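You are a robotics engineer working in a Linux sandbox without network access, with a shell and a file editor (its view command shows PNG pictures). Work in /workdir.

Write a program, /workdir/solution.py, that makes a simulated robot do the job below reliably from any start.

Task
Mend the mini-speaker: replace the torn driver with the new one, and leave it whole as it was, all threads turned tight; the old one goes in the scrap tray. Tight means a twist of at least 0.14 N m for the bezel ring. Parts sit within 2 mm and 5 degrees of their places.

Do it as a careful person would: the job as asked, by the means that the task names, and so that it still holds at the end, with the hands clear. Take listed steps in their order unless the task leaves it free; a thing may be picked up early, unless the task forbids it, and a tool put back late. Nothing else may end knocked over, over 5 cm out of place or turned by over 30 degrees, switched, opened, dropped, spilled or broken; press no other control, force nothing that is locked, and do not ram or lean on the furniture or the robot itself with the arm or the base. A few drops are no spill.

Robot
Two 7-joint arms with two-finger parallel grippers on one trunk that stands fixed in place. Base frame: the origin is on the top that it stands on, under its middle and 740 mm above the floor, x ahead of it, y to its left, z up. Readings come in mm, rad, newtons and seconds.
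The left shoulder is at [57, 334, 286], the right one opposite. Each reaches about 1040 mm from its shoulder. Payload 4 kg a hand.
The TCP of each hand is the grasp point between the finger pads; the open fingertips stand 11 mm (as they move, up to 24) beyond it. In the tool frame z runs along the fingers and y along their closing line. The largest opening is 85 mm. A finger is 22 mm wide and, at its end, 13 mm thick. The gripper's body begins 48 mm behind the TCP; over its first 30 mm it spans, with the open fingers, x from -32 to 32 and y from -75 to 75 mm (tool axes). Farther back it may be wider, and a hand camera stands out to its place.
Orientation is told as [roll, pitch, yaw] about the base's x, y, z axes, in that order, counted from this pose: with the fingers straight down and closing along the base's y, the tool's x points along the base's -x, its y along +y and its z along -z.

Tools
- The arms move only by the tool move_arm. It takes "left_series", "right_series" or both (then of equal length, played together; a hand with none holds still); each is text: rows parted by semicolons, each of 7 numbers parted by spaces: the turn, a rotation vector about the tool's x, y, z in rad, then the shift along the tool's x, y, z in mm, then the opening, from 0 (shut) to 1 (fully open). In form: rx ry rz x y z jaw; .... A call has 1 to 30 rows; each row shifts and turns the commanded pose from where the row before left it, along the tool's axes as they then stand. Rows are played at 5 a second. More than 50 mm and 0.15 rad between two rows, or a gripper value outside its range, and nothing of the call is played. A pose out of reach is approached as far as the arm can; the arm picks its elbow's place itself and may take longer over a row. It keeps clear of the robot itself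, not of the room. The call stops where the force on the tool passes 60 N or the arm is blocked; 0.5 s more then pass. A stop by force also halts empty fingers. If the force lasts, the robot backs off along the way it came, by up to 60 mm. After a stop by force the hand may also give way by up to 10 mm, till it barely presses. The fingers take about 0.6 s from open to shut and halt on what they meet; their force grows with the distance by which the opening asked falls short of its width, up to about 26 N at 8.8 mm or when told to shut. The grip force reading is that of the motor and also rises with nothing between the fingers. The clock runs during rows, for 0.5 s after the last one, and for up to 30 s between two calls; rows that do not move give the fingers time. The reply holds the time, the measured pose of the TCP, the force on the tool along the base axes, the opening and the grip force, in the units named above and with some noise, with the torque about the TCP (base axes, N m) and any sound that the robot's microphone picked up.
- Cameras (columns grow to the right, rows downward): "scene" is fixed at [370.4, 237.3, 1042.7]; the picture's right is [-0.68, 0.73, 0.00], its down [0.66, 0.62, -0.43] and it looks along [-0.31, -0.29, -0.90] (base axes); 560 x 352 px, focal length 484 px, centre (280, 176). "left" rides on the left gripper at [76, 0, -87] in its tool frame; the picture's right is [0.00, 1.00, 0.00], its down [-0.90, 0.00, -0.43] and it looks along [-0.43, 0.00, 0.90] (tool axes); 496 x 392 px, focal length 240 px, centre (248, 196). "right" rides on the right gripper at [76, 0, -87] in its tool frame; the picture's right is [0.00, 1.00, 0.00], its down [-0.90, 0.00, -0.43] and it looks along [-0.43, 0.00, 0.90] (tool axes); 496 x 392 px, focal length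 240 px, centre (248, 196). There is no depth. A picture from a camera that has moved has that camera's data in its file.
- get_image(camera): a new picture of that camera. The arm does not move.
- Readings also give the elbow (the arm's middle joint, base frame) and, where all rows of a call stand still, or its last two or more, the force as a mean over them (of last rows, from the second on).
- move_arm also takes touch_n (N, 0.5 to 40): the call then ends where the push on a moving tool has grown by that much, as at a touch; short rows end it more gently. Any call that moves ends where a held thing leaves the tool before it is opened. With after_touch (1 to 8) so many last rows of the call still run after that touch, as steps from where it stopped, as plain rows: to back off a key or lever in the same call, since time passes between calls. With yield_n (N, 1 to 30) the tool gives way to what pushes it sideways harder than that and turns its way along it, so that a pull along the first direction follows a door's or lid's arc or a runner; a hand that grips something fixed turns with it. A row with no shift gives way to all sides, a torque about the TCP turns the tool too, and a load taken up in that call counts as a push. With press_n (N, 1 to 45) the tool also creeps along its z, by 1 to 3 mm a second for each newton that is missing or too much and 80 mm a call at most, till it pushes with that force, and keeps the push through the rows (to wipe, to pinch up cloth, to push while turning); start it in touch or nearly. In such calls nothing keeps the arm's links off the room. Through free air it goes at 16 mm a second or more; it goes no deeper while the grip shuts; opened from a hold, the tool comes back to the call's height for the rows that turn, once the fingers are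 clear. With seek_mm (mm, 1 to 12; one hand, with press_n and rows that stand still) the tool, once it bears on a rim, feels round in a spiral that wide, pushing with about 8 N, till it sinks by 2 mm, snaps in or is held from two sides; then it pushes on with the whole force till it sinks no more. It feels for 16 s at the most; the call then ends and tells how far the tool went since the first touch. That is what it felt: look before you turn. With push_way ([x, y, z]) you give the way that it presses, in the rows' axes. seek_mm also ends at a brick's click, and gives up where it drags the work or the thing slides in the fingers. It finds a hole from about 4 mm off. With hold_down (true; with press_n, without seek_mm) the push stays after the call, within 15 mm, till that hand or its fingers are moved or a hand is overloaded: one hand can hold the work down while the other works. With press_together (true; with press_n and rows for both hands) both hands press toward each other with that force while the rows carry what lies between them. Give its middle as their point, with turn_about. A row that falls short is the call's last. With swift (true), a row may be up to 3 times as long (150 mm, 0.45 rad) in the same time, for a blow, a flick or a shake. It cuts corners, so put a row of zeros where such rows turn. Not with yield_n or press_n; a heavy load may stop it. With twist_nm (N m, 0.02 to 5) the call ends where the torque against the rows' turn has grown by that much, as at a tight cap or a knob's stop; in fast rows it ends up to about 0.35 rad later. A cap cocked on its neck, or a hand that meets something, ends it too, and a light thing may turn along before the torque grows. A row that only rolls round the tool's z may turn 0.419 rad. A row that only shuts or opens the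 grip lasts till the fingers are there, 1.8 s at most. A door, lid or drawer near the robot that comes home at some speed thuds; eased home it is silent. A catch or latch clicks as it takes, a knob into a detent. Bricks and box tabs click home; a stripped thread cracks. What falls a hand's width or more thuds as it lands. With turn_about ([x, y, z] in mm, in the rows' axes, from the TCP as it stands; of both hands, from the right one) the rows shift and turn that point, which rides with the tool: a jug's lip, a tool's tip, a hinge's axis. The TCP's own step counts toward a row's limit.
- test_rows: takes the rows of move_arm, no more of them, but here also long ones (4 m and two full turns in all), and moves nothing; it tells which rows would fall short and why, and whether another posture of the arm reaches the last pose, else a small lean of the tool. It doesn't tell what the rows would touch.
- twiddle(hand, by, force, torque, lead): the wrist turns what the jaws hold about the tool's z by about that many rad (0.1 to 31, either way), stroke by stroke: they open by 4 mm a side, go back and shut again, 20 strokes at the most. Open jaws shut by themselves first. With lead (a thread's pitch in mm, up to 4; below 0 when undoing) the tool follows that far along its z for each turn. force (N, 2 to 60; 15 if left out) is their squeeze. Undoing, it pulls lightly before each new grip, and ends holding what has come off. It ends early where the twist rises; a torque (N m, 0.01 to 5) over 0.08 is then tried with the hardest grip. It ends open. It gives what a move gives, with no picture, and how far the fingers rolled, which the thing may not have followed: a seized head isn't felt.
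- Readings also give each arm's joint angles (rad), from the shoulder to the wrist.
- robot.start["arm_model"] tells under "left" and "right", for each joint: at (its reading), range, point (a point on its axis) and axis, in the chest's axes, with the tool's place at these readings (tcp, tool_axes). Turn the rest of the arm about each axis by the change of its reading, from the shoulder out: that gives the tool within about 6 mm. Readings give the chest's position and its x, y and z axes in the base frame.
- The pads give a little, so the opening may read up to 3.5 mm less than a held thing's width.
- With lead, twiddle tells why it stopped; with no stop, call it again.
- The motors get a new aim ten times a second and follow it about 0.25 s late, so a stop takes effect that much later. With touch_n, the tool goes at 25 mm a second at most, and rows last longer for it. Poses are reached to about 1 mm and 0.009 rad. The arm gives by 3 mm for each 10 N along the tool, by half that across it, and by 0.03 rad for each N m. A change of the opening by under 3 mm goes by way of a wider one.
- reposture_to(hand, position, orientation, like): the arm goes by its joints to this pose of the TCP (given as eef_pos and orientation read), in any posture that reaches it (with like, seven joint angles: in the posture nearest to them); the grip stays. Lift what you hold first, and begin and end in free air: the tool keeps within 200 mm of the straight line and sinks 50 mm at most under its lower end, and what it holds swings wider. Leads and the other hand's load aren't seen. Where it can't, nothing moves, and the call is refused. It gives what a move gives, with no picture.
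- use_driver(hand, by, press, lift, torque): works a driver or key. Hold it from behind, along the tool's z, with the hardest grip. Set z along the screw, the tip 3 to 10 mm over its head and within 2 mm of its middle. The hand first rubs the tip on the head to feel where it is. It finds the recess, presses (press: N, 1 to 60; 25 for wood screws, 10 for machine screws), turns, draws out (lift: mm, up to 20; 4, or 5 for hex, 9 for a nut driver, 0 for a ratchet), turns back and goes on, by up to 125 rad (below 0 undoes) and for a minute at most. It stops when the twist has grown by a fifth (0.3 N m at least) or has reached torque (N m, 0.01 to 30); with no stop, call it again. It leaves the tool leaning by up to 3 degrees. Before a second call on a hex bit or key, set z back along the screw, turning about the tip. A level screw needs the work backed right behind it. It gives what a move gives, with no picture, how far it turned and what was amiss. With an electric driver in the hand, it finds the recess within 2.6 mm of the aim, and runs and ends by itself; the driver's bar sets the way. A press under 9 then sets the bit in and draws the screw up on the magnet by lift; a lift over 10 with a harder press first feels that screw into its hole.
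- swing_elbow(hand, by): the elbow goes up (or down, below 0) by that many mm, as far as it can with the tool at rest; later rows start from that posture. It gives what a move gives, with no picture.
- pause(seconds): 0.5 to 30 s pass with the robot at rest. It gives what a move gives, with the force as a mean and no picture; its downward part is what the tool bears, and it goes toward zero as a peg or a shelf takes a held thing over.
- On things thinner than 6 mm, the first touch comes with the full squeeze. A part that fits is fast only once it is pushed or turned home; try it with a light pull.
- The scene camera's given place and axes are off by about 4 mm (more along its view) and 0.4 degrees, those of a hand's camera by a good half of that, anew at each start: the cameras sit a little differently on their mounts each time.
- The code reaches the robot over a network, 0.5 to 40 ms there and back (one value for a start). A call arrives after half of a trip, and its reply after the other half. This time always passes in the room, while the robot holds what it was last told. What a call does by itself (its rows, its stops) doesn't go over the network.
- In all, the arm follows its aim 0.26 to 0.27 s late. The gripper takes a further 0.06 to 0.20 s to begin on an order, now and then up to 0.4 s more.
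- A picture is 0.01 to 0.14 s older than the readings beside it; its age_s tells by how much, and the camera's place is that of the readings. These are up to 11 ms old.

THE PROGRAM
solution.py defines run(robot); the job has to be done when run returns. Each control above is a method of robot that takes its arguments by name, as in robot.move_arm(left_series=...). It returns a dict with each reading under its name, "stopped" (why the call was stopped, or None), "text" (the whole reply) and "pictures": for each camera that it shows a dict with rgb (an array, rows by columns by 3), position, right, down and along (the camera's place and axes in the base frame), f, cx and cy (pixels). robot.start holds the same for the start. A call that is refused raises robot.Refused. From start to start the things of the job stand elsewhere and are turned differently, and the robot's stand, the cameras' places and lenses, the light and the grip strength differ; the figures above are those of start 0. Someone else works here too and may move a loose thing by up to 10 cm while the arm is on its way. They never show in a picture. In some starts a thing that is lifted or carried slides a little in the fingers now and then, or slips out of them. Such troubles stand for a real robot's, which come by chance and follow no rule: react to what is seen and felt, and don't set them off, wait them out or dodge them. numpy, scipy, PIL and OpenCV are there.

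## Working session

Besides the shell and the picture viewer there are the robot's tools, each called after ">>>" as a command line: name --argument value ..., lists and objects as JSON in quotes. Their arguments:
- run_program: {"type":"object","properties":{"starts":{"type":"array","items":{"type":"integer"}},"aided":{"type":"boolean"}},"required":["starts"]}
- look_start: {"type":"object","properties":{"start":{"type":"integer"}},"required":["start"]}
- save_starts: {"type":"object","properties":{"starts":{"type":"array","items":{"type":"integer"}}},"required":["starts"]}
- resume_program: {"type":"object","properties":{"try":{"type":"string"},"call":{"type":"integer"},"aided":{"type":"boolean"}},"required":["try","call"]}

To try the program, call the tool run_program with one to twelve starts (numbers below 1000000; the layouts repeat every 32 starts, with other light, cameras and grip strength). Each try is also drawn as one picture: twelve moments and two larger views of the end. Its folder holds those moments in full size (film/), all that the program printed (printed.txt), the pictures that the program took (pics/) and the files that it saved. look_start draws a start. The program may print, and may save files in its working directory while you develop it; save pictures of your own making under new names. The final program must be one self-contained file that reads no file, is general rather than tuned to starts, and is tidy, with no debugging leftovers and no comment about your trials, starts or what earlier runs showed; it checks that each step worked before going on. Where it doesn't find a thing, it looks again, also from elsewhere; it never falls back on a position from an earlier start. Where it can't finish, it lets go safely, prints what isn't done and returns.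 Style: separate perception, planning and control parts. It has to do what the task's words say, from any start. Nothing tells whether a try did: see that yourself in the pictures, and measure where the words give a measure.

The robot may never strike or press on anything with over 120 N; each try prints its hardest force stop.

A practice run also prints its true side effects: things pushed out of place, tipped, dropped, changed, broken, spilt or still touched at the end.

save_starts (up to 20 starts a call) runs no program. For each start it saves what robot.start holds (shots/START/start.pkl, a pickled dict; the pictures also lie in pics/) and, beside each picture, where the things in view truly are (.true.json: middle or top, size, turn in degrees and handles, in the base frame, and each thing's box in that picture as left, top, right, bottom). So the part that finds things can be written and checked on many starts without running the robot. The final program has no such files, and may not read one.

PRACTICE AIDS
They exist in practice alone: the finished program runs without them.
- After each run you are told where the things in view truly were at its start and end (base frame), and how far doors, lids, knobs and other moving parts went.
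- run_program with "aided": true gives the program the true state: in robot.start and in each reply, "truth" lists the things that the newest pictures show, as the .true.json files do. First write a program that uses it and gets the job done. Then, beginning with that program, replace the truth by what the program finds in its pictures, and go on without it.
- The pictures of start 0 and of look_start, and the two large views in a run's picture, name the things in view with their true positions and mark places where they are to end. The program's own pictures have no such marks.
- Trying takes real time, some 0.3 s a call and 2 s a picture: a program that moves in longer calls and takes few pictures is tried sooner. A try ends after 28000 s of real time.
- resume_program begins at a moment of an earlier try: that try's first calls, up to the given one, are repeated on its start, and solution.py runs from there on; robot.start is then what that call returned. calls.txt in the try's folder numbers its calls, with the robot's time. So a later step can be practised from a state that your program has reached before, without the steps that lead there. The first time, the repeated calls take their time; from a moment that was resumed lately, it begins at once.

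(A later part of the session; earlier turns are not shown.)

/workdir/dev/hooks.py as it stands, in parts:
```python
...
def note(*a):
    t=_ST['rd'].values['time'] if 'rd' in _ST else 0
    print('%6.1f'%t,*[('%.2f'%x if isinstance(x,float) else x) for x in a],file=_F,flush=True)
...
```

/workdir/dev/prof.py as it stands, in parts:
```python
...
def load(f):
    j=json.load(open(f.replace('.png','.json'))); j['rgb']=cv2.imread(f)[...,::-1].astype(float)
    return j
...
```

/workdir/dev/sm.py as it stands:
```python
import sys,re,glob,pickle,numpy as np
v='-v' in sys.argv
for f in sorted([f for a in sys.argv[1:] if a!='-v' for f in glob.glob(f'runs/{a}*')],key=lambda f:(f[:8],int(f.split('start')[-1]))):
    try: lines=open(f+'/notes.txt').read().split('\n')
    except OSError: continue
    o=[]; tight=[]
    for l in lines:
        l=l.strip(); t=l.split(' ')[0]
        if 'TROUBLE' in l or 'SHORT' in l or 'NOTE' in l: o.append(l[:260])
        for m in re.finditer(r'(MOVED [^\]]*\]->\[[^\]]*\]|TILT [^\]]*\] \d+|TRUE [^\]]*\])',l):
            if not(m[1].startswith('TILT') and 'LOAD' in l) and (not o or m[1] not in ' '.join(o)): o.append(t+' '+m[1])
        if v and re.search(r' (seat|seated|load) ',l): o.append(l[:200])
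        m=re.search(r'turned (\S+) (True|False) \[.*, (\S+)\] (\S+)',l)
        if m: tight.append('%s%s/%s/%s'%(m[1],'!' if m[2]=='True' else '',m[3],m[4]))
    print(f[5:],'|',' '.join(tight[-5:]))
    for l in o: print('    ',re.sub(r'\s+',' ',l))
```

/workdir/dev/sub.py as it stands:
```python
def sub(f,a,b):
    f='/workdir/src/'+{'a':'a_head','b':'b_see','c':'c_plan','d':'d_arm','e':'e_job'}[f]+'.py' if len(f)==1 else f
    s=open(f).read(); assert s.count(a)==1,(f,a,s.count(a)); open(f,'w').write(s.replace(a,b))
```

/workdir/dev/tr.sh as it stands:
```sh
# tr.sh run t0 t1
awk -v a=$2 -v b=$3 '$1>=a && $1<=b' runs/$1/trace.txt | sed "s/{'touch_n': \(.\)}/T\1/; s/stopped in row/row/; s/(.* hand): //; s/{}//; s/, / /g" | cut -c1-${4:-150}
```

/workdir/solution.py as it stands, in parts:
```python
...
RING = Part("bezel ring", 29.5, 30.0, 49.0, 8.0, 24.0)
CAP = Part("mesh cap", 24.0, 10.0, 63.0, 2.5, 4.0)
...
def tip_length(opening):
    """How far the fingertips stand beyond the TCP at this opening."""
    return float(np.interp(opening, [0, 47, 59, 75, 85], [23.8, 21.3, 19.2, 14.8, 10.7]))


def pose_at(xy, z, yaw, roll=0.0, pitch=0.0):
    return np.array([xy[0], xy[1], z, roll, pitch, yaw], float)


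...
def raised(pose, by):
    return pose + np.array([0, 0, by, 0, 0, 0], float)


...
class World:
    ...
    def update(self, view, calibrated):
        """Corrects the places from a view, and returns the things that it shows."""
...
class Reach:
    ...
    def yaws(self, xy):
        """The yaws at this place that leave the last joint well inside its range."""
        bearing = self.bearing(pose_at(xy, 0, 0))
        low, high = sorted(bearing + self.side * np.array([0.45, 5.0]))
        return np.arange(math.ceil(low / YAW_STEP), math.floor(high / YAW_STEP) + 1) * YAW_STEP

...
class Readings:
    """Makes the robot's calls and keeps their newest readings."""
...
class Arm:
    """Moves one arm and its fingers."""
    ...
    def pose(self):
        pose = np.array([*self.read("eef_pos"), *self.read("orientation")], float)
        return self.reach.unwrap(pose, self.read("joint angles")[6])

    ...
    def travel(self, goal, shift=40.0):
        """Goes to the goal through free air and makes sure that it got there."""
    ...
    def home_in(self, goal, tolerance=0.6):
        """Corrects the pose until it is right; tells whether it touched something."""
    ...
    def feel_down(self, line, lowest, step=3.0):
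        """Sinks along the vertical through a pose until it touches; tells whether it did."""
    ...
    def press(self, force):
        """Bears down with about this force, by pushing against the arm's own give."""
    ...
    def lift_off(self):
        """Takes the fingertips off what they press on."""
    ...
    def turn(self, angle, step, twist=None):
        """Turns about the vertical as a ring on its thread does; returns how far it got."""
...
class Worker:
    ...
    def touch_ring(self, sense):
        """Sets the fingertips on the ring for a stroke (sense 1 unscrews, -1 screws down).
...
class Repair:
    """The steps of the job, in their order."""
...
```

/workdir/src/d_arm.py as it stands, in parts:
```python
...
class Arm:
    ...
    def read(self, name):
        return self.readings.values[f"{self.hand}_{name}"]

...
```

```bash
cd /workdir && cat > dev/th.py <<'EOF'
import sys,re,glob,pickle,numpy as np
for f in sorted([f for a in sys.argv[1:] for f in glob.glob(f'runs/{a}*')],key=lambda f:(f[:8],int(f.split('start')[-1]))):
    try: L=pickle.load(open(f+'/log.pkl','rb'))
    except OSError: continue
    ev=[(float(m[1]),float(m[2]),m[3]) for m in re.finditer(r'([\d.]+) turned (\S+) (True|False)',open(f+'/notes.txt').read())]
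    o=[];prev=None;tot=0
    for e in L:
        if e['stack'][-1:]!=['bezel ring'] or 'new driver' not in e['stack']: continue
        T={t['name']:t for t in e['truth']}
        if 'bezel ring' not in T or 'mini-speaker body' not in T: continue
        r,b=T['bezel ring']['yaw'],T['mini-speaker body']['yaw']
        if prev:
            s=[x for x in ev if prev[2]<x[0]<e['time']]; cmd=sum(x[1] for x in s)
            d=np.radians(r-b-prev[0]+prev[1]); d=(d-cmd-1+np.pi)%(2*np.pi)+cmd+1-np.pi; tot+=d
            if s: o.append('%.2f%s>%.2f(b%d)'%(-cmd,'!'*(s[-1][2]=='True'),-d,(b-prev[1]+180)%360-180))
        prev=(r,b,e['time'])
    print(f[5:],'total %.2f'%-tot,' '.join(o))
EOF
python3 dev/th.py 027; cat runs/027*/trace.txt | grep -v '^$' | sed 's/.*}//' | sed 's/[0-9]//g' | sort | uniq -c | sort -rn | head
```

```text
027_start0 total 12.60 4.26>4.26(b-2) 4.36>4.33(b-1) 3.86>3.72(b-6) 0.02!>0.07(b1) 0.15!>0.09(b-1) 0.20!>0.14(b-1)
027_start1 total 13.82 4.54>4.45(b-1) 4.54>4.50(b0) 4.54>4.50(b0) 0.47!>0.35(b-14) 0.06!>-0.00(b-1) 0.05!>0.02(b0)
027_start2 total 13.82 4.36>4.31(b0) 4.36>4.33(b-1) 4.36>4.35(b0) 0.95!>0.82(b-10) 0.05!>0.02(b0) 0.08!>-0.00(b-1)
027_start3 total 0.00 
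027_start5 total 13.79 4.36>4.35(b0) 4.36>4.33(b-1) 3.06>3.09(b0) 0.54!>0.54(b-5) 0.13!>0.14(b0) 1.00>0.98(b-1) 0.39!>0.37(b0)
027_start6 total 13.40 4.37>4.36(b0) 4.36>4.33(b0) 4.36>4.29(b-1) 0.59!>0.42(b-15) 0.01!>-0.00(b-1) 0.03!>-0.00(b0)
027_start7 total 12.46 4.36>4.33(b-1) 1.64>1.73(b0) 4.37>4.36(b0) 1.86!>1.88(b-4) 0.14!>0.12(b-1) 0.02!>0.03(b0)
027_start9 total 12.62 4.53>4.50(b0) 4.54>4.54(b0) 3.78!>3.28(b-27) 0.32!>0.30(b-1) 0.01!>-0.00(b0)
   2758   
     97  stopped in row  (left hand): the force on the tool changed by as much as was as 
     34  stopped in row  (right hand): the force on the tool changed by as much as was a 
     21  stopped in row  (left hand): the held thing left the tool; the commanded pose i 
     11  stopped in row  (left hand): the torque grew by the amount asked; the commanded 
      8  stopped in row  (right hand): the held thing left the tool; the commanded pose  
      6  stopped in row  (right hand): the torque grew by the amount asked; the commande 
      4  stopped in row  (left hand): the torque grew by the amount asked; the commande 
      2  stopped in row  (right hand): the held thing left the tool; the commanded pose 
      2  stopped in row  (left hand): the held thing left the tool; the commanded pose  
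```

```bash
cd /workdir && for s in 5 7 9 1; do tail -1 runs/027_start$s/calls.txt; done; sh dev/tr.sh 027_start5 470 557 170 | grep -v "T[34]" | sed 's/q \[[^]]*\]//' | awk '$9>5 || /row/ || $10>5 || $11+0>5' | head -50; python3 -c "
import pickle;s=pickle.load(open('shots/7/start.pkl','rb'));print(s.keys());print(s['arm_model']['left']['point'][1],s['chest position'])"
```

```text
493 556.5 s get_image
386 443.1 s get_image
413 484.7 s get_image
384 460.0 s get_image
475.4 l [101.3 -107.7 97.2] [-0.003 -0.003 -2.794] F [0.7 4.0 14.8] M -0.02 w 51.3 el 631    
479.7 l [100.1 -107.8 97.0] [0.0 0.0 0.426] F [-0.1 0.5 0.8] M 0.01 w 49.1 el 631  {'twist_nm': 0.09} row 17 the held thing left the
481.1 l [100.5 -108.3 110.1] [-0.002 0.0 0.426] F [0.5 -0.5 0.8] M -0.02 w 49.1 el 636    
486.1 l [100.0 -105.4 113.5] [-0.002 -0.003 -2.787] F [1.1 0.3 0.8] M -0.02 w 49.1 el 641    
486.9 l [99.6 -105.4 113.9] [0.0 -0.003 -2.791] F [-0.2 0.5 -0.1] M 0.01 w 49.1 el 641    
488.2 l [102.7 -108.0 112.5] [-0.002 0.005 -2.791] F [1.0 -0.4 -0.5] M -0.03 w 49.1 el 642    
495.2 l [102.9 -108.7 96.9] [-0.002 0.002 -2.793] F [0.7 3.1 10.2] M -0.06 w 50.0 el 630    
496.0 l [103.0 -108.8 96.6] [-0.004 0.002 -2.792] F [-0.1 2.9 12.0] M -0.04 w 50.3 el 630    
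496.8 l [103.0 -109.0 96.5] [-0.004 0.002 -2.792] F [-0.3 4.4 14.0] M 0.0 w 50.9 el 629    
498.1 l [102.0 -109.8 97.1] [-0.005 0.002 2.953] F [-0.9 0.5 2.1] M -0.01 w 49.0 el 636  {'twist_nm': 0.09} row 5 the torque grew by
499.4 l [102.9 -109.2 109.8] [-0.005 0.002 2.953] F [-0.6 -0.3 0.1] M -0.02 w 49.0 el 642    
500.9 l [102.4 -108.4 115.3] [-0.002 0.002 -2.793] F [0.3 -0.3 0.5] M 0.0 w 49.0 el 642    
501.6 l [102.4 -108.5 115.3] [-0.002 0.001 -2.796] F [-0.3 -0.3 -0.2] M -0.01 w 49.0 el 638    
502.7 l [101.7 -110.7 110.6] [-0.002 0.001 -2.787] F [-0.4 0.1 0.6] M 0.01 w 49.0 el 637    
507.6 l [102.6 -110.8 96.5] [0.004 -0.002 -2.791] F [1.4 1.6 9.9] M 0.04 w 50.2 el 631    
508.3 l [102.6 -110.9 96.3] [0.002 -0.002 -2.791] F [1.6 1.8 11.7] M -0.01 w 50.5 el 633    
509.1 l [102.7 -111.2 96.4] [0.002 -0.002 -2.791] F [2.1 2.7 15.3] M 0.01 w 50.5 el 633    
510.9 l [102.8 -111.6 96.0] [0.0 -0.007 -2.789] F [0.1 2.9 26.1] M -0.03 w 51.9 el 630    
511.9 l [102.8 -111.8 95.8] [-0.002 -0.007 -2.789] F [0.1 4.5 30.6] M -0.03 w 52.5 el 630    
512.6 l [102.8 -112.0 95.6] [-0.003 -0.007 -2.789] F [0.8 6.2 32.4] M -0.02 w 52.7 el 630    
514.7 l [102.9 -112.9 98.0] [0.0 -0.005 -2.918] F [0.6 -0.6 3.9] M 0.01 w 43.1 el 630  {'twist_nm': 0.22} row 4 the torque grew by t
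516.0 l [103.1 -111.9 109.0] [0.0 -0.007 -2.918] F [0.8 -0.3 0.0] M 0.0 w 49.5 el 637    
516.8 l [102.0 -111.1 115.4] [0.0 0.002 -2.789] F [0.9 -0.6 -0.6] M 0.01 w 49.5 el 638    
517.6 l [102.4 -111.0 115.1] [0.0 0.002 -2.791] F [0.5 0.1 -0.2] M 0.03 w 49.5 el 638    
518.8 l [101.8 -110.5 111.8] [0.0 0.002 -2.791] F [-1.5 -0.3 -0.9] M -0.01 w 49.3 el 637    
524.4 l [102.7 -110.2 96.6] [0.002 -0.003 -2.794] F [-0.4 1.4 8.2] M 0.01 w 49.9 el 634    
526.1 l [102.7 -111.7 96.5] [0.0 -0.005 -2.792] F [0.1 2.3 13.6] M 0.0 w 51.2 el 632    
528.0 l [102.9 -112.2 95.8] [0.0 -0.005 -2.792] F [-0.9 5.0 28.1] M -0.04 w 51.6 el 630    
528.7 l [103.0 -112.5 95.6] [-0.002 -0.005 -2.792] F [-0.1 4.6 31.7] M -0.03 w 52.8 el 632    
534.3 l [103.0 -113.4 95.9] [0.002 0.002 2.492] F [0.2 4.7 30.5] M 0.04 w 51.5 el 638  {'twist_nm': 0.22}  
535.7 l [103.4 -112.1 96.5] [0.003 0.0 2.489] F [-0.2 0.6 0.8] M 0.03 w 63.3 el 638   row 5 the held thing left the tool; the comman
536.9 l [102.8 -110.8 108.2] [0.003 0.002 2.489] F [0.2 0.3 -0.4] M 0.0 w 49.1 el 645    
539.0 l [102.7 -112.2 114.6] [-0.004 -0.007 -2.785] F [0.5 0.1 0.4] M -0.01 w 49.1 el 638    
539.8 l [102.9 -112.3 114.6] [-0.004 -0.007 -2.789] F [-0.7 0.2 -0.2] M 0.01 w 49.1 el 638    
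540.9 l [101.9 -114.4 112.2] [0.004 0.004 -2.798] F [1.3 -0.7 0.1] M 0.01 w 49.1 el 639    
545.8 l [102.7 -113.9 96.4] [0.004 0.004 -2.789] F [2.1 1.5 8.9] M -0.05 w 50.3 el 632    
546.7 l [102.9 -114.3 96.2] [0.0 0.002 -2.789] F [0.3 1.6 12.7] M 0.01 w 50.4 el 631    
548.8 l [103.0 -115.2 95.7] [-0.005 -0.002 -2.789] F [-1.1 5.4 26.4] M -0.01 w 52.0 el 632    
550.4 l [103.0 -115.3 95.6] [-0.004 -0.003 -2.789] F [0.8 5.6 32.9] M -0.01 w 52.0 el 632    
553.2 l [101.8 -115.3 96.7] [0.0 0.002 3.108] F [0.9 0.9 4.0] M 0.05 w 48.3 el 636  {'twist_nm': 0.22} row 12 the torque grew by the
554.6 l [101.8 -115.9 108.8] [0.0 0.003 3.108] F [0.3 -0.6 0.1] M 0.0 w 49.2 el 638    
555.8 l [101.0 -116.3 201.0] [0.0 0.0 3.108] F [-0.1 -0.2 -0.2] M -0.01 w 49.2 el 666    
556.5 l [101.1 -116.4 200.5] [-0.002 0.0 3.106] F [-0.8 -0.1 0.0] M -0.02 w 49.2 el 666    
dict_keys(['stopped', 'text', 'time', 'left_eef_pos', 'left_orientation', 'left_wrist_force', 'left_moment', 'left_width', 'left_gripper_force', 'left_joint angles', 'left_elbow', 'right_eef_pos', 'right_orientation', 'right_wrist_force', 'right_moment', 'right_width', 'right_gripper_force', 'right_joint angles', 'right_elbow', 'chest position', 'chest axes', 'pictures', 'arm_model'])
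[62.9, 334.5, 0.0] [-0.2, 0.1, 285.9]
```

```bash
cd /workdir && cat > dev/p4.py <<'EOF'

def run(robot):
    robot.start.setdefault('arm_model',{h:{'point':[0,[62.9,334.5*s,0]]} for h,s in(('left',1),('right',-1))}); robot.start.setdefault('chest position',[0,0,286])
    rd=Readings(robot); r=robot.pause(seconds=.5); rd.values.update(r)
    hand=min(('left','right'),key=lambda h:r[h+'_eef_pos'][2]); arm=Arm(rd,hand)
    def truth():
        T={t['name']:t for t in robot.get_image(camera=hand)['truth']}; return T['mini-speaker body'],T['bezel ring']
    def stroke(F,tw,ang=-1.0,step=.04):
        b,r=truth(); yaws=arm.reach.yaws(b['centre']); line=pose_at(b['centre'],97,yaws[-4] if ang<0 else yaws[4])
        arm.travel(raised(line,18)); arm.feel_down(line,101,6); arm.home_in(raised(line,3.5)); arm.feel_down(line,90); arm.press(14); z=arm.pose[2]-tip_length(49); arm.press(F); f=arm.push
        t=arm.turn(ang,step,tw); res=arm.resisted; txt=[l for l in rd.values['text'].split('\n') if not l.startswith(('left','right','chest','time','stopped'))]
        arm.lift_off(); b2,r2=truth(); w=lambda a:(a+180)%360-180
        print('F %.0f tw %s z %.2f hand %.0f%s ring-body %d body %d'%(f,tw,z,np.degrees(t),'!'*res,w(r2['yaw']-b2['yaw']-r['yaw']+b['yaw']),w(b2['yaw']-b['yaw'])),txt or '')
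    for F,tw in((33,.22),(33,.22),(33,.22),(42,.3),(42,.3),(42,.3),(48,.45),(48,.45)): stroke(F,tw)
    for F,tw in((42,.05),(42,.1),(42,.15),(42,.2),(42,.25),(42,.3)): stroke(F,tw,0.5,.02)
EOF
cat src/[a-e]_*.py dev/hooks.py dev/p4.py > solution.py
```

```text
(no output)
```

>>> resume_program --try "027_start7" --call 386 --aided true

```text
start 7: the program ran to its end; ended at 796 s after 298 calls; force stops 0; side effects: none; picture: runs/028_start7/film.png
truly, at the start (base frame, mm): mini-speaker body middle [133.0, -14.0, 27.0], turned -141.0 degrees; new driver middle [185.0, -131.0, 14.0], turned 139.0 degrees; mesh cap middle [133.0, -14.0, 68.0], turned -141.0 degrees; bezel ring middle [133.0, -14.0, 61.0], turned -141.0 degrees; can scrap top [71.0, -194.0, 4.0], turned -102.0 degrees; lid middle [550.0, -480.0, 153.0], turned -70.0 degrees; penetrating oil can middle [550.0, -480.0, 81.0], turned -70.0 degrees; leaflet middle [393.0, -51.0, 133.0], turned -107.0 degrees; glue bottle middle [550.0, 320.0, 88.0], turned -90.0 degrees
truly, at the end (base frame, mm): mini-speaker body middle [134.0, -28.0, 27.0], turned -151.0 degrees; new driver middle [185.0, -131.0, 14.0], turned 139.0 degrees; mesh cap middle [134.0, -27.0, 68.0], turned -151.0 degrees; bezel ring middle [134.0, -28.0, 61.0], turned -121.0 degrees; torn driver middle [134.0, -27.0, 53.0], turned -151.0 degrees; can scrap top [71.0, -194.0, 4.0], turned -102.0 degrees; scrap tray middle [71.0, -194.0, 14.0], turned -102.0 degrees; leaflet middle [393.0, -51.0, 133.0], turned -107.0 degrees; lid middle [550.0, -480.0, 153.0], turned -70.0 degrees; penetrating oil can middle [550.0, -480.0, 81.0], turned -70.0 degrees; cross screwdriver middle [250.0, 369.0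, 101.0], turned -90.0 degrees
F 35 tw 0.22 z 47.55 hand -57 ring-body -57 body 0 
F 33 tw 0.22 z 45.35 hand -16! ring-body -16 body -1 
F 34 tw 0.22 z 46.05 hand -3! ring-body -3 body 0 
F 42 tw 0.3 z 46.25 hand -3! ring-body -2 body -2 
F 40 tw 0.3 z 45.55 hand -2! ring-body 0 body -3 
F 39 tw 0.3 z 46.25 hand -1! ring-body 0 body -2 
F 47 tw 0.45 z 46.45 hand -4! ring-body 0 body -5 
F 48 tw 0.45 z 46.45 hand -3! ring-body 0 body -3 
F 44 tw 0.05 z 45.75 hand 0! ring-body 0 body 0 
F 42 tw 0.1 z 46.65 hand 0! ring-body 1 body 0 
F 44 tw 0.15 z 46.45 hand 0! ring-body 1 body 0 
F 46 tw 0.2 z 46.15 hand 0! ring-body 1 body 0 
F 44 tw 0.25 z 47.85 hand 0! ring-body 0 body 0 
F 44 tw 0.3 z 45.95 hand 28 ring-body 27 body 2
```

>>> resume_program --try "027_start5" --call 493 --aided true

```text
start 5: the program ran to its end; ended at 989 s after 319 calls; force stops 0; side effects: none; picture: runs/029_start5/film.png
truly, at the start (base frame, mm): mini-speaker body middle [101.0, -96.0, 27.0], turned -124.0 degrees; new driver middle [110.0, -213.0, 14.0], turned -146.0 degrees; mesh cap middle [101.0, -96.0, 68.0], turned -124.0 degrees; bezel ring middle [101.0, -96.0, 61.0], turned -124.0 degrees; can scrap top [120.0, 110.0, 4.0], turned -90.0 degrees; leaflet middle [422.0, -56.0, 133.0], turned -88.0 degrees; lid middle [550.0, -480.0, 153.0], turned -70.0 degrees; penetrating oil can middle [550.0, -480.0, 81.0], turned -70.0 degrees
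truly, at the end (base frame, mm): mini-speaker body middle [103.0, -124.0, 27.0], turned -116.0 degrees; new driver middle [103.0, -123.0, 53.0], turned -178.0 degrees; mesh cap middle [103.0, -123.0, 68.0], turned -156.0 degrees; bezel ring middle [103.0, -124.0, 62.0], turned -33.0 degrees; torn driver middle [123.0, 102.0, 18.0], turned 176.0 degrees; can scrap top [120.0, 110.0, 4.0], turned -90.0 degrees; scrap tray middle [120.0, 110.0, 14.0], turned -90.0 degrees; leaflet middle [422.0, -56.0, 133.0], turned -88.0 degrees; lid middle [550.0, -480.0, 153.0], turned -70.0 degrees; penetrating oil can middle [550.0, -480.0, 81.0], turned -70.0 degrees
F 29 tw 0.22 z 47.05 hand -57 ring-body -56 body -1 
F 29 tw 0.22 z 47.35 hand -57 ring-body -57 body 0 
F 31 tw 0.22 z 44.85 hand -57 ring-body -58 body 0 
F 38 tw 0.3 z 47.15 hand -57 ring-body -57 body -1 
F 39 tw 0.3 z 46.55 hand -57 ring-body -57 body 0 
F 39 tw 0.3 z 44.55 hand -57 ring-body -57 body -1 
F 47 tw 0.45 z 46.05 hand -57 ring-body -57 body 0 
F 47 tw 0.45 z 46.55 hand -57 ring-body -57 body -1 
F 39 tw 0.05 z 46.95 hand 1! ring-body 1 body 0 
F 36 tw 0.1 z 47.35 hand 28 ring-body 27 body 1 
F 36 tw 0.15 z 46.45 hand 29 ring-body 29 body 0 
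F 40 tw 0.2 z 45.45 hand 29 ring-body 29 body 0 
F 41 tw 0.25 z 46.15 hand 29 ring-body 27 body 1 
F 43 tw 0.3 z 46.25 hand 29 ring-body 29 body 0
```

```bash
cd /workdir && python3 dev/sm.py -v 027_start5 027_start2 027_start6 027_start7 | grep -v "TROUBLE\|MOVED" | cut -c1-130
```

```text
027_start2 | -4.36/-0.03/1.60 -4.36/-0.01/0.80 -0.95!/0.03/-0.40 -0.05!/0.01/-0.60 -0.08!/0.01/-0.40
     281.5 load new driver [ 0.23 -0. 38.3 ] [-0.43 0.38 38.03] [-0. 0. -1.] [ 0.01 0. -1. ] 0.88
     293.3 seat new driver [-0.41 -0.15 0.1 ] 0.40
     298.0 seated [-0.11 0.46 0.63]
     318.1 load mesh cap [ 0.55 -0. 23.6 ] [-0.29 0.39 19.91] [-0. 0. -1.] [ 0.01 0. -1. ] 0.72
     326.4 seat mesh cap [ 0.23 -0.2 -3.3 ] 1.00
     332.1 load mesh cap [ 0.55 -0. 23.6 ] [-1.8 0.29 24.55] [-0. 0. -1.] [-0.01 0. -1. ] 0.55
     339.4 seat mesh cap [-0.05 -0.58 -3.5 ] 1.70
     345.2 load mesh cap [ 0.55 -0. 23.6 ] [-0.02 0.41 19.81] [-0. 0. -1.] [ 0.03 0. -1. ] 1.00
     354.4 seat mesh cap [-0.19 -0.03 -3.7 ] 1.60
     360.2 load mesh cap [ 0.55 -0. 23.6 ] [ 0.08 0.39 19.7 ] [-0. 0. -1.] [ 0.03 0. -1. ] 1.00
     368.7 seat mesh cap [ 0.38 0.96 -3.7 ] 0.50
     373.4 seated [ 0.3 0.56 -1.06]
     391.2 load bezel ring [ 0.04 0. 28.09] [ 1.43 0.35 27.49] [ 0. 0. -1.] [-0. 0. -1.] 0.88
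     404.2 seat bezel ring [-0.27 -0.04 0.31] 0.00
     410.9 seated None
027_start5 | -3.06/0.01/0.70 -0.54!/-0.01/0.00 -0.13!/0.01/-0.10 -1.00/0.04/0.00 -0.39!/0.05/-0.30
     259.6 load new driver [-0.57 -0. 39. ] [-0.55 -0.54 38.26] [ 0. 0. -1.] [ 0. 0. -1.] 0.94
     270.8 seat new driver [-0.52 -0.87 -0. ] -0.10
     275.3 seated [-0.62 -0.1 -0.15]
     292.2 load mesh cap [ 0.46 0. 24.1 ] [-0.29 0.74 22.55] [ 0. -0. -1.] [ 0.01 0. -1. ] 0.45
     301.4 seat mesh cap [ 0.79 -0.86 -3.7 ] 0.10
     307.6 load mesh cap [ 0.46 0. 24.1 ] [ 0.1 0.8 22.22] [ 0. -0. -1.] [ 0.01 0. -1. ] 0.52
     315.1 seat mesh cap [ 1.09 0.19 -3.4 ] -0.20
     321.2 load mesh cap [ 0.46 0. 24.1 ] [-2.41 -0.26 25.33] [ 0. -0. -1.] [-0. 0. -1.] 0.47
     330.3 seat mesh cap [-0.02 -0.38 -3.9 ] -0.20
     336.3 load mesh cap [ 0.46 0. 24.1 ] [-2.57 -0.27 25.4 ] [ 0. -0. -1.] [-0. 0. -1.] 0.54
     343.7 seat mesh cap [ 0.55 0.59 -4. ] 1.00
     349.8 load mesh cap [ 0.46 0. 24.1 ] [-0.73 0.59 22.97] [ 0. -0. -1.] [ 0. 0. -1.] 0.43
     359.7 seat mesh cap [ 0.31 0.41 -3.9 ] 1.10
     365.6 load mesh cap [ 0.46 0. 24.1 ] [-0.44 0.83 22.62] [ 0. -0. -1.] [ 0.01 0. -1. ] 0.48
     375.0 seat mesh cap [-0.14 0.32 -3.8 ] -0.40
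     379.6 seated [-1.23 0.12 -1.37]
     399.7 load bezel ring [ 0.72 -0. 27. ] [ 1.2 -0.38 26.38] [ 0. -0. -1.] [ 0. 0. -1.] 1.00
     410.6 seat bezel ring [-0.49 -0.68 3.9 ] 0.10
     417.1 seated None
027_start6 | -4.36/-0.05/2.00 -4.36/0.04/1.10 -0.59!/0.02/0.00 -0.01!/0.06/0.00 -0.03!/0.02/0.20
     277.0 load new driver [-0.16 -0. 38.8 ] [ 0.14 0.11 38. ] [ 0. 0. -1.] [ 0.01 0. -1. ] 0.83
     286.9 seat new driver [0.02 0.39 0.2 ] 0.00
     291.4 seated [-0.05 0.54 0.3 ]
     311.7 load mesh cap [ 0.03 0. 23.4 ] [-0.29 -0.01 23.87] [ 0. 0. -1.] [-0. 0. -1.] 0.72
     318.7 seat mesh cap [ 0.18 -0.07 0.2 ] -0.30
     323.4 seated [ 1.04 0.41 -1.66]
     340.7 load bezel ring [ 0.37 -0. 27.6 ] [ 1.15 0.2 26.69] [ 0. 0. -1.] [-0. 0. -1.] 0.59
     351.9 seat bezel ring [ 0.46 -0.32 0.2 ] -1.10
     358.3 seated None
027_start7 | -1.64/0.02/2.60 -4.37/0.01/1.90 -1.86!/-0.04/1.00 -0.14!/0.04/0.70 -0.02!/-0.03/0.60
     240.1 load new driver [-0.56 -0. 38.99] [ 0.15 -0.42 38.61] [ 0. 0. -1.] [ 0.01 0. -1. ] 0.98
     252.1 seat new driver [0.2 0.12 0.1 ] 0.10
     256.4 seated [-0.32 0.21 0.49]
     274.4 load mesh cap [-0.21 0. 23.21] [-0.67 -0.41 24.02] [ 0. 0. -1.] [-0. 0. -1.] 0.72
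     281.3 seat mesh cap [-0.4 -0.45 -0.21] -0.50
     285.8 seated [ 0.12 -0.58 -1.23]
     308.2 load bezel ring [ 0.44 -0. 26.8 ] [ 2.02 -0.51 26. ] [ 0. 0. -1.] [-0.01 0. -1. ] 1.00
     320.3 seat bezel ring [-0.32 0.8 0.2 ] -0.80
     327.0 seated None
```

```bash
cd /workdir && cat > dev/p4.py <<'EOF'

_st=Repair.screw_tight
def _screw(self):
    _st(self); worker=self.worker
    for F,tw in((33,.22),(42,.3),(42,.3),(42,.3),(48,.42),(48,.42)):
        height,room=worker.touch_ring(-1); arm=worker.arm; arm.press(F); turned=arm.turn(-min(room,1.5),0.04,tw)
        note("turned", turned, arm.resisted, arm.read("moment"), height - self.tight_height); arm.lift_off()
Repair.screw_tight=_screw
Repair.MOST_SETBACKS=8
EOF
python3 - <<'EOF'
import sys; sys.path.insert(0,'/workdir/dev')
from sub import sub
sub('e','''        touched = arm.feel_down(pose, pose[2] - 4.0)
        note("seat"''','''        touched = arm.feel_down(pose, pose[2] - 7.0)
        note("seat"''')
sub('e','(4.5 if part is RING else 1.8)','(1.8 if part is CAP else 9)')
EOF
cat src/[a-e]_*.py dev/hooks.py dev/p4.py > solution.py
```

```text
(no output)
```

>>> run_program --starts '[7,9,10,11]' --aided true

```text
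start 7: the program ran to its end; ended at 521 s after 460 calls; force stops 0; side effects: none; picture: runs/030_start7/film.png
truly, at the start (base frame, mm): mini-speaker body middle [133.0, -14.0, 27.0], turned -141.0 degrees; new driver middle [185.0, -131.0, 14.0], turned 139.0 degrees; mesh cap middle [133.0, -14.0, 68.0], turned -141.0 degrees; bezel ring middle [133.0, -14.0, 61.0], turned -141.0 degrees; can scrap top [71.0, -194.0, 4.0], turned -102.0 degrees; lid middle [550.0, -480.0, 153.0], turned -70.0 degrees; penetrating oil can middle [550.0, -480.0, 81.0], turned -70.0 degrees; leaflet middle [393.0, -51.0, 133.0], turned -107.0 degrees; glue bottle middle [550.0, 320.0, 88.0], turned -90.0 degrees
truly, at the end (base frame, mm): mini-speaker body middle [135.0, -21.0, 27.0], turned -156.0 degrees; new driver middle [136.0, -20.0, 53.0], turned 121.0 degrees; mesh cap middle [135.0, -20.0, 68.0], turned -155.0 degrees; bezel ring middle [135.0, -21.0, 61.0], turned -51.0 degrees; torn driver middle [70.0, -194.0, 18.0], turned -128.0 degrees; can scrap top [71.0, -194.0, 4.0], turned -102.0 degrees; scrap tray middle [71.0, -194.0, 14.0], turned -102.0 degrees; leaflet middle [393.0, -51.0, 133.0], turned -107.0 degrees; lid middle [550.0, -480.0, 153.0], turned -70.0 degrees; penetrating oil can middle [550.0, -480.0, 81.0], turned -70.0 degrees; cross screwdriver middle [250.0, 369.0, 101.0], turned -90.0 degrees

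start 9: the program ran to its end; ended at 588 s after 517 calls; force stops 0; side effects: none; picture: runs/030_start9/film.png
truly, at the start (base frame, mm): mini-speaker body middle [95.0, -63.0, 27.0], turned -97.0 degrees; new driver middle [131.0, -156.0, 14.0], turned -70.0 degrees; mesh cap middle [95.0, -63.0, 68.0], turned -97.0 degrees; bezel ring middle [95.0, -63.0, 61.0], turned -97.0 degrees; torn driver middle [95.0, -63.0, 53.0], turned -97.0 degrees; can scrap top [70.0, 160.0, 4.0], turned -90.0 degrees; lid middle [500.0, -430.0, 153.0], turned -70.0 degrees; penetrating oil can middle [500.0, -430.0, 81.0], turned -70.0 degrees; leaflet middle [357.0, 58.0, 133.0], turned -96.0 degrees
truly, at the end (base frame, mm): mini-speaker body middle [94.0, -99.0, 27.0], turned -107.0 degrees; new driver middle [94.0, -98.0, 53.0], turned -135.0 degrees; mesh cap middle [94.0, -98.0, 68.0], turned -108.0 degrees; bezel ring middle [94.0, -99.0, 61.0], turned 11.0 degrees; torn driver middle [68.0, 152.0, 18.0], turned 1.0 degrees; can scrap top [70.0, 160.0, 4.0], turned -90.0 degrees; lid middle [500.0, -430.0, 153.0], turned -70.0 degrees; scrap tray middle [70.0, 160.0, 14.0], turned -90.0 degrees; leaflet middle [357.0, 58.0, 133.0], turned -96.0 degrees; penetrating oil can middle [500.0, -430.0, 81.0], turned -70.0 degrees

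start 10: the program crashed; ended at 550 s after 480 calls; force stops 0; side effects: none; picture: runs/030_start10/film.png
truly, at the start (base frame, mm): mini-speaker body middle [29.0, -160.0, 27.0], turned -88.0 degrees; new driver middle [38.0, -84.0, 14.0], turned 87.0 degrees; mesh cap middle [29.0, -160.0, 68.0], turned -88.0 degrees; bezel ring middle [29.0, -160.0, 61.0], turned -88.0 degrees; torn driver middle [29.0, -160.0, 53.0], turned -88.0 degrees; can scrap top [120.0, 160.0, 4.0], turned -90.0 degrees; lid middle [550.0, -430.0, 153.0], turned -70.0 degrees; penetrating oil can middle [550.0, -430.0, 81.0], turned -70.0 degrees; leaflet middle [344.0, -1.0, 133.0], turned -75.0 degrees
truly, at the end (base frame, mm): mini-speaker body middle [30.0, -190.0, 27.0], turned 158.0 degrees; new driver middle [29.0, -190.0, 53.0], turned 8.0 degrees; mesh cap middle [29.0, -190.0, 68.0], turned -172.0 degrees; bezel ring middle [30.0, -190.0, 61.0], turned -158.0 degrees; torn driver middle [125.0, 152.0, 18.0], turned -134.0 degrees; can scrap top [120.0, 160.0, 4.0], turned -90.0 degrees; lid middle [550.0, -430.0, 153.0], turned -70.0 degrees; leaflet middle [344.0, -1.0, 133.0], turned -75.0 degrees; scrap tray middle [120.0, 160.0, 14.0], turned -90.0 degrees; penetrating oil can middle [550.0, -430.0, 81.0], turned -70.0 degrees
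Traceback (most recent call last):
  File "solution.py", line 1632, in run
    try: _run(robot)
         ~~~~^^^^^^^
  File "solution.py", line 1569, in run
    repair.withdraw()
    ~~~~~~~~~~~~~~~^^
  File "solution.py", line 1558, in withdraw
    worker.go(at_height(worker.arm.pose, max(worker.arm.pose[2], 200.0)))
    ~~~~~~~~~^^^^^^^^^^^^^^^^^^^^^^^^^^^^^^^^^^^^^^^^^^^^^^^^^^^^^^^^^^^^
  File "solution.py", line 1200, in go
    arm.travel(pose, 30.0 if self.load else 40.0)
    ~~~~~~~~~~^^^^^^^^^^^^^^^^^^^^^^^^^^^^^^^^^^^
  File "solution.py", line 1596, in _travel
    try: _tv(self,goal,*a)
         ~~~^^^^^^^^^^^^^^
  File "solution.py", line 1076, in travel
    raise Setback(f"the {self.hand} arm was stopped on its way")
<run_path>.Setback: the left arm was stopped on its way

start 11: the program ran to its end; ended at 534 s after 474 calls; force stops 0; side effects: none; picture: runs/030_start11/film.png
truly, at the start (base frame, mm): mini-speaker body middle [120.0, -103.0, 27.0], turned -146.0 degrees; new driver middle [28.0, -183.0, 14.0], turned 76.0 degrees; mesh cap middle [120.0, -103.0, 68.0], turned -146.0 degrees; bezel ring middle [120.0, -103.0, 61.0], turned -146.0 degrees; torn driver middle [120.0, -103.0, 53.0], turned -146.0 degrees; can scrap top [120.0, 110.0, 4.0], turned -90.0 degrees; lid middle [550.0, -480.0, 153.0], turned -70.0 degrees; penetrating oil can middle [550.0, -480.0, 81.0], turned -70.0 degrees; leaflet middle [404.0, -137.0, 133.0], turned -96.0 degrees
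truly, at the end (base frame, mm): mini-speaker body middle [124.0, -119.0, 27.0], turned -153.0 degrees; new driver middle [124.0, -119.0, 53.0], turned 60.0 degrees; mesh cap middle [123.0, -119.0, 68.0], turned -94.0 degrees; bezel ring middle [124.0, -119.0, 61.0], turned -135.0 degrees; torn driver middle [124.0, 100.0, 18.0], turned -79.0 degrees; can scrap top [120.0, 110.0, 4.0], turned -90.0 degrees; leaflet middle [404.0, -137.0, 133.0], turned -96.0 degrees; scrap tray middle [120.0, 110.0, 14.0], turned -90.0 degrees; lid middle [550.0, -480.0, 153.0], turned -70.0 degrees; penetrating oil can middle [550.0, -480.0, 81.0], turned -70.0 degrees
```

```bash
cd /workdir && python3 dev/th.py 030; python3 dev/sm.py -v 030 | grep -v " load " | cut -c1-200
```

```text
030_start7 total 12.57 4.37>4.36(b0) 4.36>4.35(b0) 3.68!>3.56(b-12) 0.16!>0.16(b-1) 0.10!>0.12(b0) 0.04!>0.02(b0) 0.03!>-0.00(b0) 0.01!>0.02(b0) 0.02!>-0.02(b-1) 0.15!>0.02(b-3) 0.01!>-0.02(b-1)
030_start9 total 12.58 4.53>4.50(b-1) 4.53>4.52(b0) 3.55!>3.32(b-14) 0.10!>0.10(b0) 0.02!>0.05(b0) 0.10!>0.09(b0) 0.06!>0.02(b0) 0.01!>-0.00(b0) 0.04!>-0.02(b-1) 0.07!>-0.00(b-1) 0.12!>-0.00(b0)
030_start10 total 13.82 4.36>4.33(b0) 4.36>4.26(b-1) 4.36>4.29(b0) 1.14!>0.94(b-18) 0.05!>0.02(b-1) 0.07!>-0.00(b-3) 0.05!>-0.00(b-1) 0.07!>-0.02(b-2) 0.06!>0.02(b-2) 0.05!>-0.02(b-2) 0.12!>-0.00(b-5)
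030_start11 total 13.82 4.36>4.33(b-1) 4.37>4.36(b0) 4.37>4.33(b-1) 0.94!>0.80(b-11) 0.04!>-0.00(b0) 0.01!>-0.00(b0) 0.01!>-0.00(b0) 0.07!>-0.00(b-1) 0.06!>-0.00(b0) 0.07!>-0.02(b-1) 0.10!>0.02(b0) 0.11!>-0.00(b-1)
030_start7 | -0.03!/-0.03/0.20 -0.01!/-0.05/0.10 -0.02!/0.06/0.20 -0.15!/-0.01/0.00 -0.01!/0.02/0.00
     246.9 seat new driver [ 0.02 -0.62 -0.1 ] 0.00
     251.2 seated [-0. -0.21 0.49]
     278.8 seat mesh cap [-0.15 -0.13 -0.1 ] 0.40
     283.3 seated [ 0.57 -0.23 -1.38]
     318.2 seat bezel ring [-0.1 -0.1 0.2] 0.10
     324.3 seated None
030_start9 | -0.06!/0.02/0.10 -0.01!/-0.01/-0.40 -0.04!/0.01/0.10 -0.07!/0.02/0.20 -0.12!/0.0/0.30
     72.5 MOVED mini-speaker body [ 95. -63. 27.]->[ 95. -83. 27.]
     283.7 TROUBLE the fingers did not close on the new driver ['run', 'run', 'work', 'bring', 'pick']
     287.8 MOVED new driver [ 131. -156. 14.]->[ 129. -211. 14.]
     320.1 seat new driver [-0.85 -0.01 -0.1 ] 0.20
     324.7 seated [-0.62 0.38 -0.15]
     350.9 seat mesh cap [ 0.8 -0.32 -0. ] 0.90
     355.5 seated [ 0.59 0.24 -1.26]
     385.7 seat bezel ring [-0.14 0.04 0.4 ] -0.60
     391.9 seated None
030_start10 | -0.07!/0.02/0.10 -0.06!/-0.01/-0.20 -0.05!/-0.07/0.00 -0.12!/0.02/0.10 -1.49/0.24/-0.10
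     259.9 seat new driver [-0.07 -0.46 0.2 ] 0.20
     264.1 seated [-0.04 -0.5 0.57]
     290.1 seat mesh cap [ 0.49 0.09 -0.2 ] 0.70
     294.7 seated [-0.37 -0.08 -1.41]
     323.3 seat bezel ring [0.08 0.17 0.3 ] 0.60
     329.4 seated None
     550.0 TROUBLE the left arm was stopped on its way ['run', 'withdraw', 'go', '_travel', 'travel']
030_start11 | -0.07!/0.0/-0.10 -0.06!/0.05/-0.20 -0.07!/0.01/-0.10 -0.10!/0.04/-0.10 -0.11!/0.04/0.10
     247.5 seat new driver [-0.15 0.08 -0.09] 0.50
     251.8 seated [0.09 0.36 0.89]
     285.4 seat mesh cap [-0.37 -0.32 0.09] -0.40
     290.5 seated [-1.08 -0.69 -1.24]
     324.1 seat bezel ring [ 0.09 -0.37 0.4 ] -0.10
     330.3 seated None
```

```bash
cd /workdir; ls; ls dev src runs | head -150; wc -l src/*; cat dev/build.sh
```

```text
__pycache__
dev
pics
runs
shots
solution.py
src
start0
dev:
build.sh
collect1.py
e1.py
e2.py
e3.py
e4.py
e5.py
e6.py
e7.py
e8.py
hooks.py
last.sh
lay.py
lib0.py
lim.pkl
m1.png
m2.png
mont.py
ov.py
p1.py
p2.py
p3.py
p4.py
prof.py
replay.py
sm.py
sub.py
t1.py
t10.py
t11.py
t12.py
t13.py
t2.py
t3.py
t4.py
t5.py
t6.py
t7.py
t8.py
t9.py
th.py
tr.sh
vis.py

runs:
002_start1
004_start8
005_start8
006_start8
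007_start8
008_start8
009_start8
010_start8
011_start3
011_start8
012_start8
013_start8
014_start8
015_start8
016_start8
017_start8
018_start8
019_start0
019_start10
019_start14
019_start6
020_start8
021_start2
021_start3
021_start8
022_start3
023_start3
024_start3
025_start3
026_start0
026_start1
026_start2
026_start3
026_start4
026_start8
027_start0
027_start1
027_start2
027_start3
027_start5
027_start6
027_start7
027_start9
028_start7
029_start5
030_start10
030_start11
030_start7
030_start9

src:
a_head.py
b_see.py
c_plan.py
d_arm.py
e_job.py
  193 src/a_head.py
  538 src/b_see.py
  254 src/c_plan.py
  161 src/d_arm.py
  423 src/e_job.py
 1569 total
cd /workdir; cat src/[a-e]_*.py dev/hooks.py > solution.py; python3 -m py_compile solution.py
```

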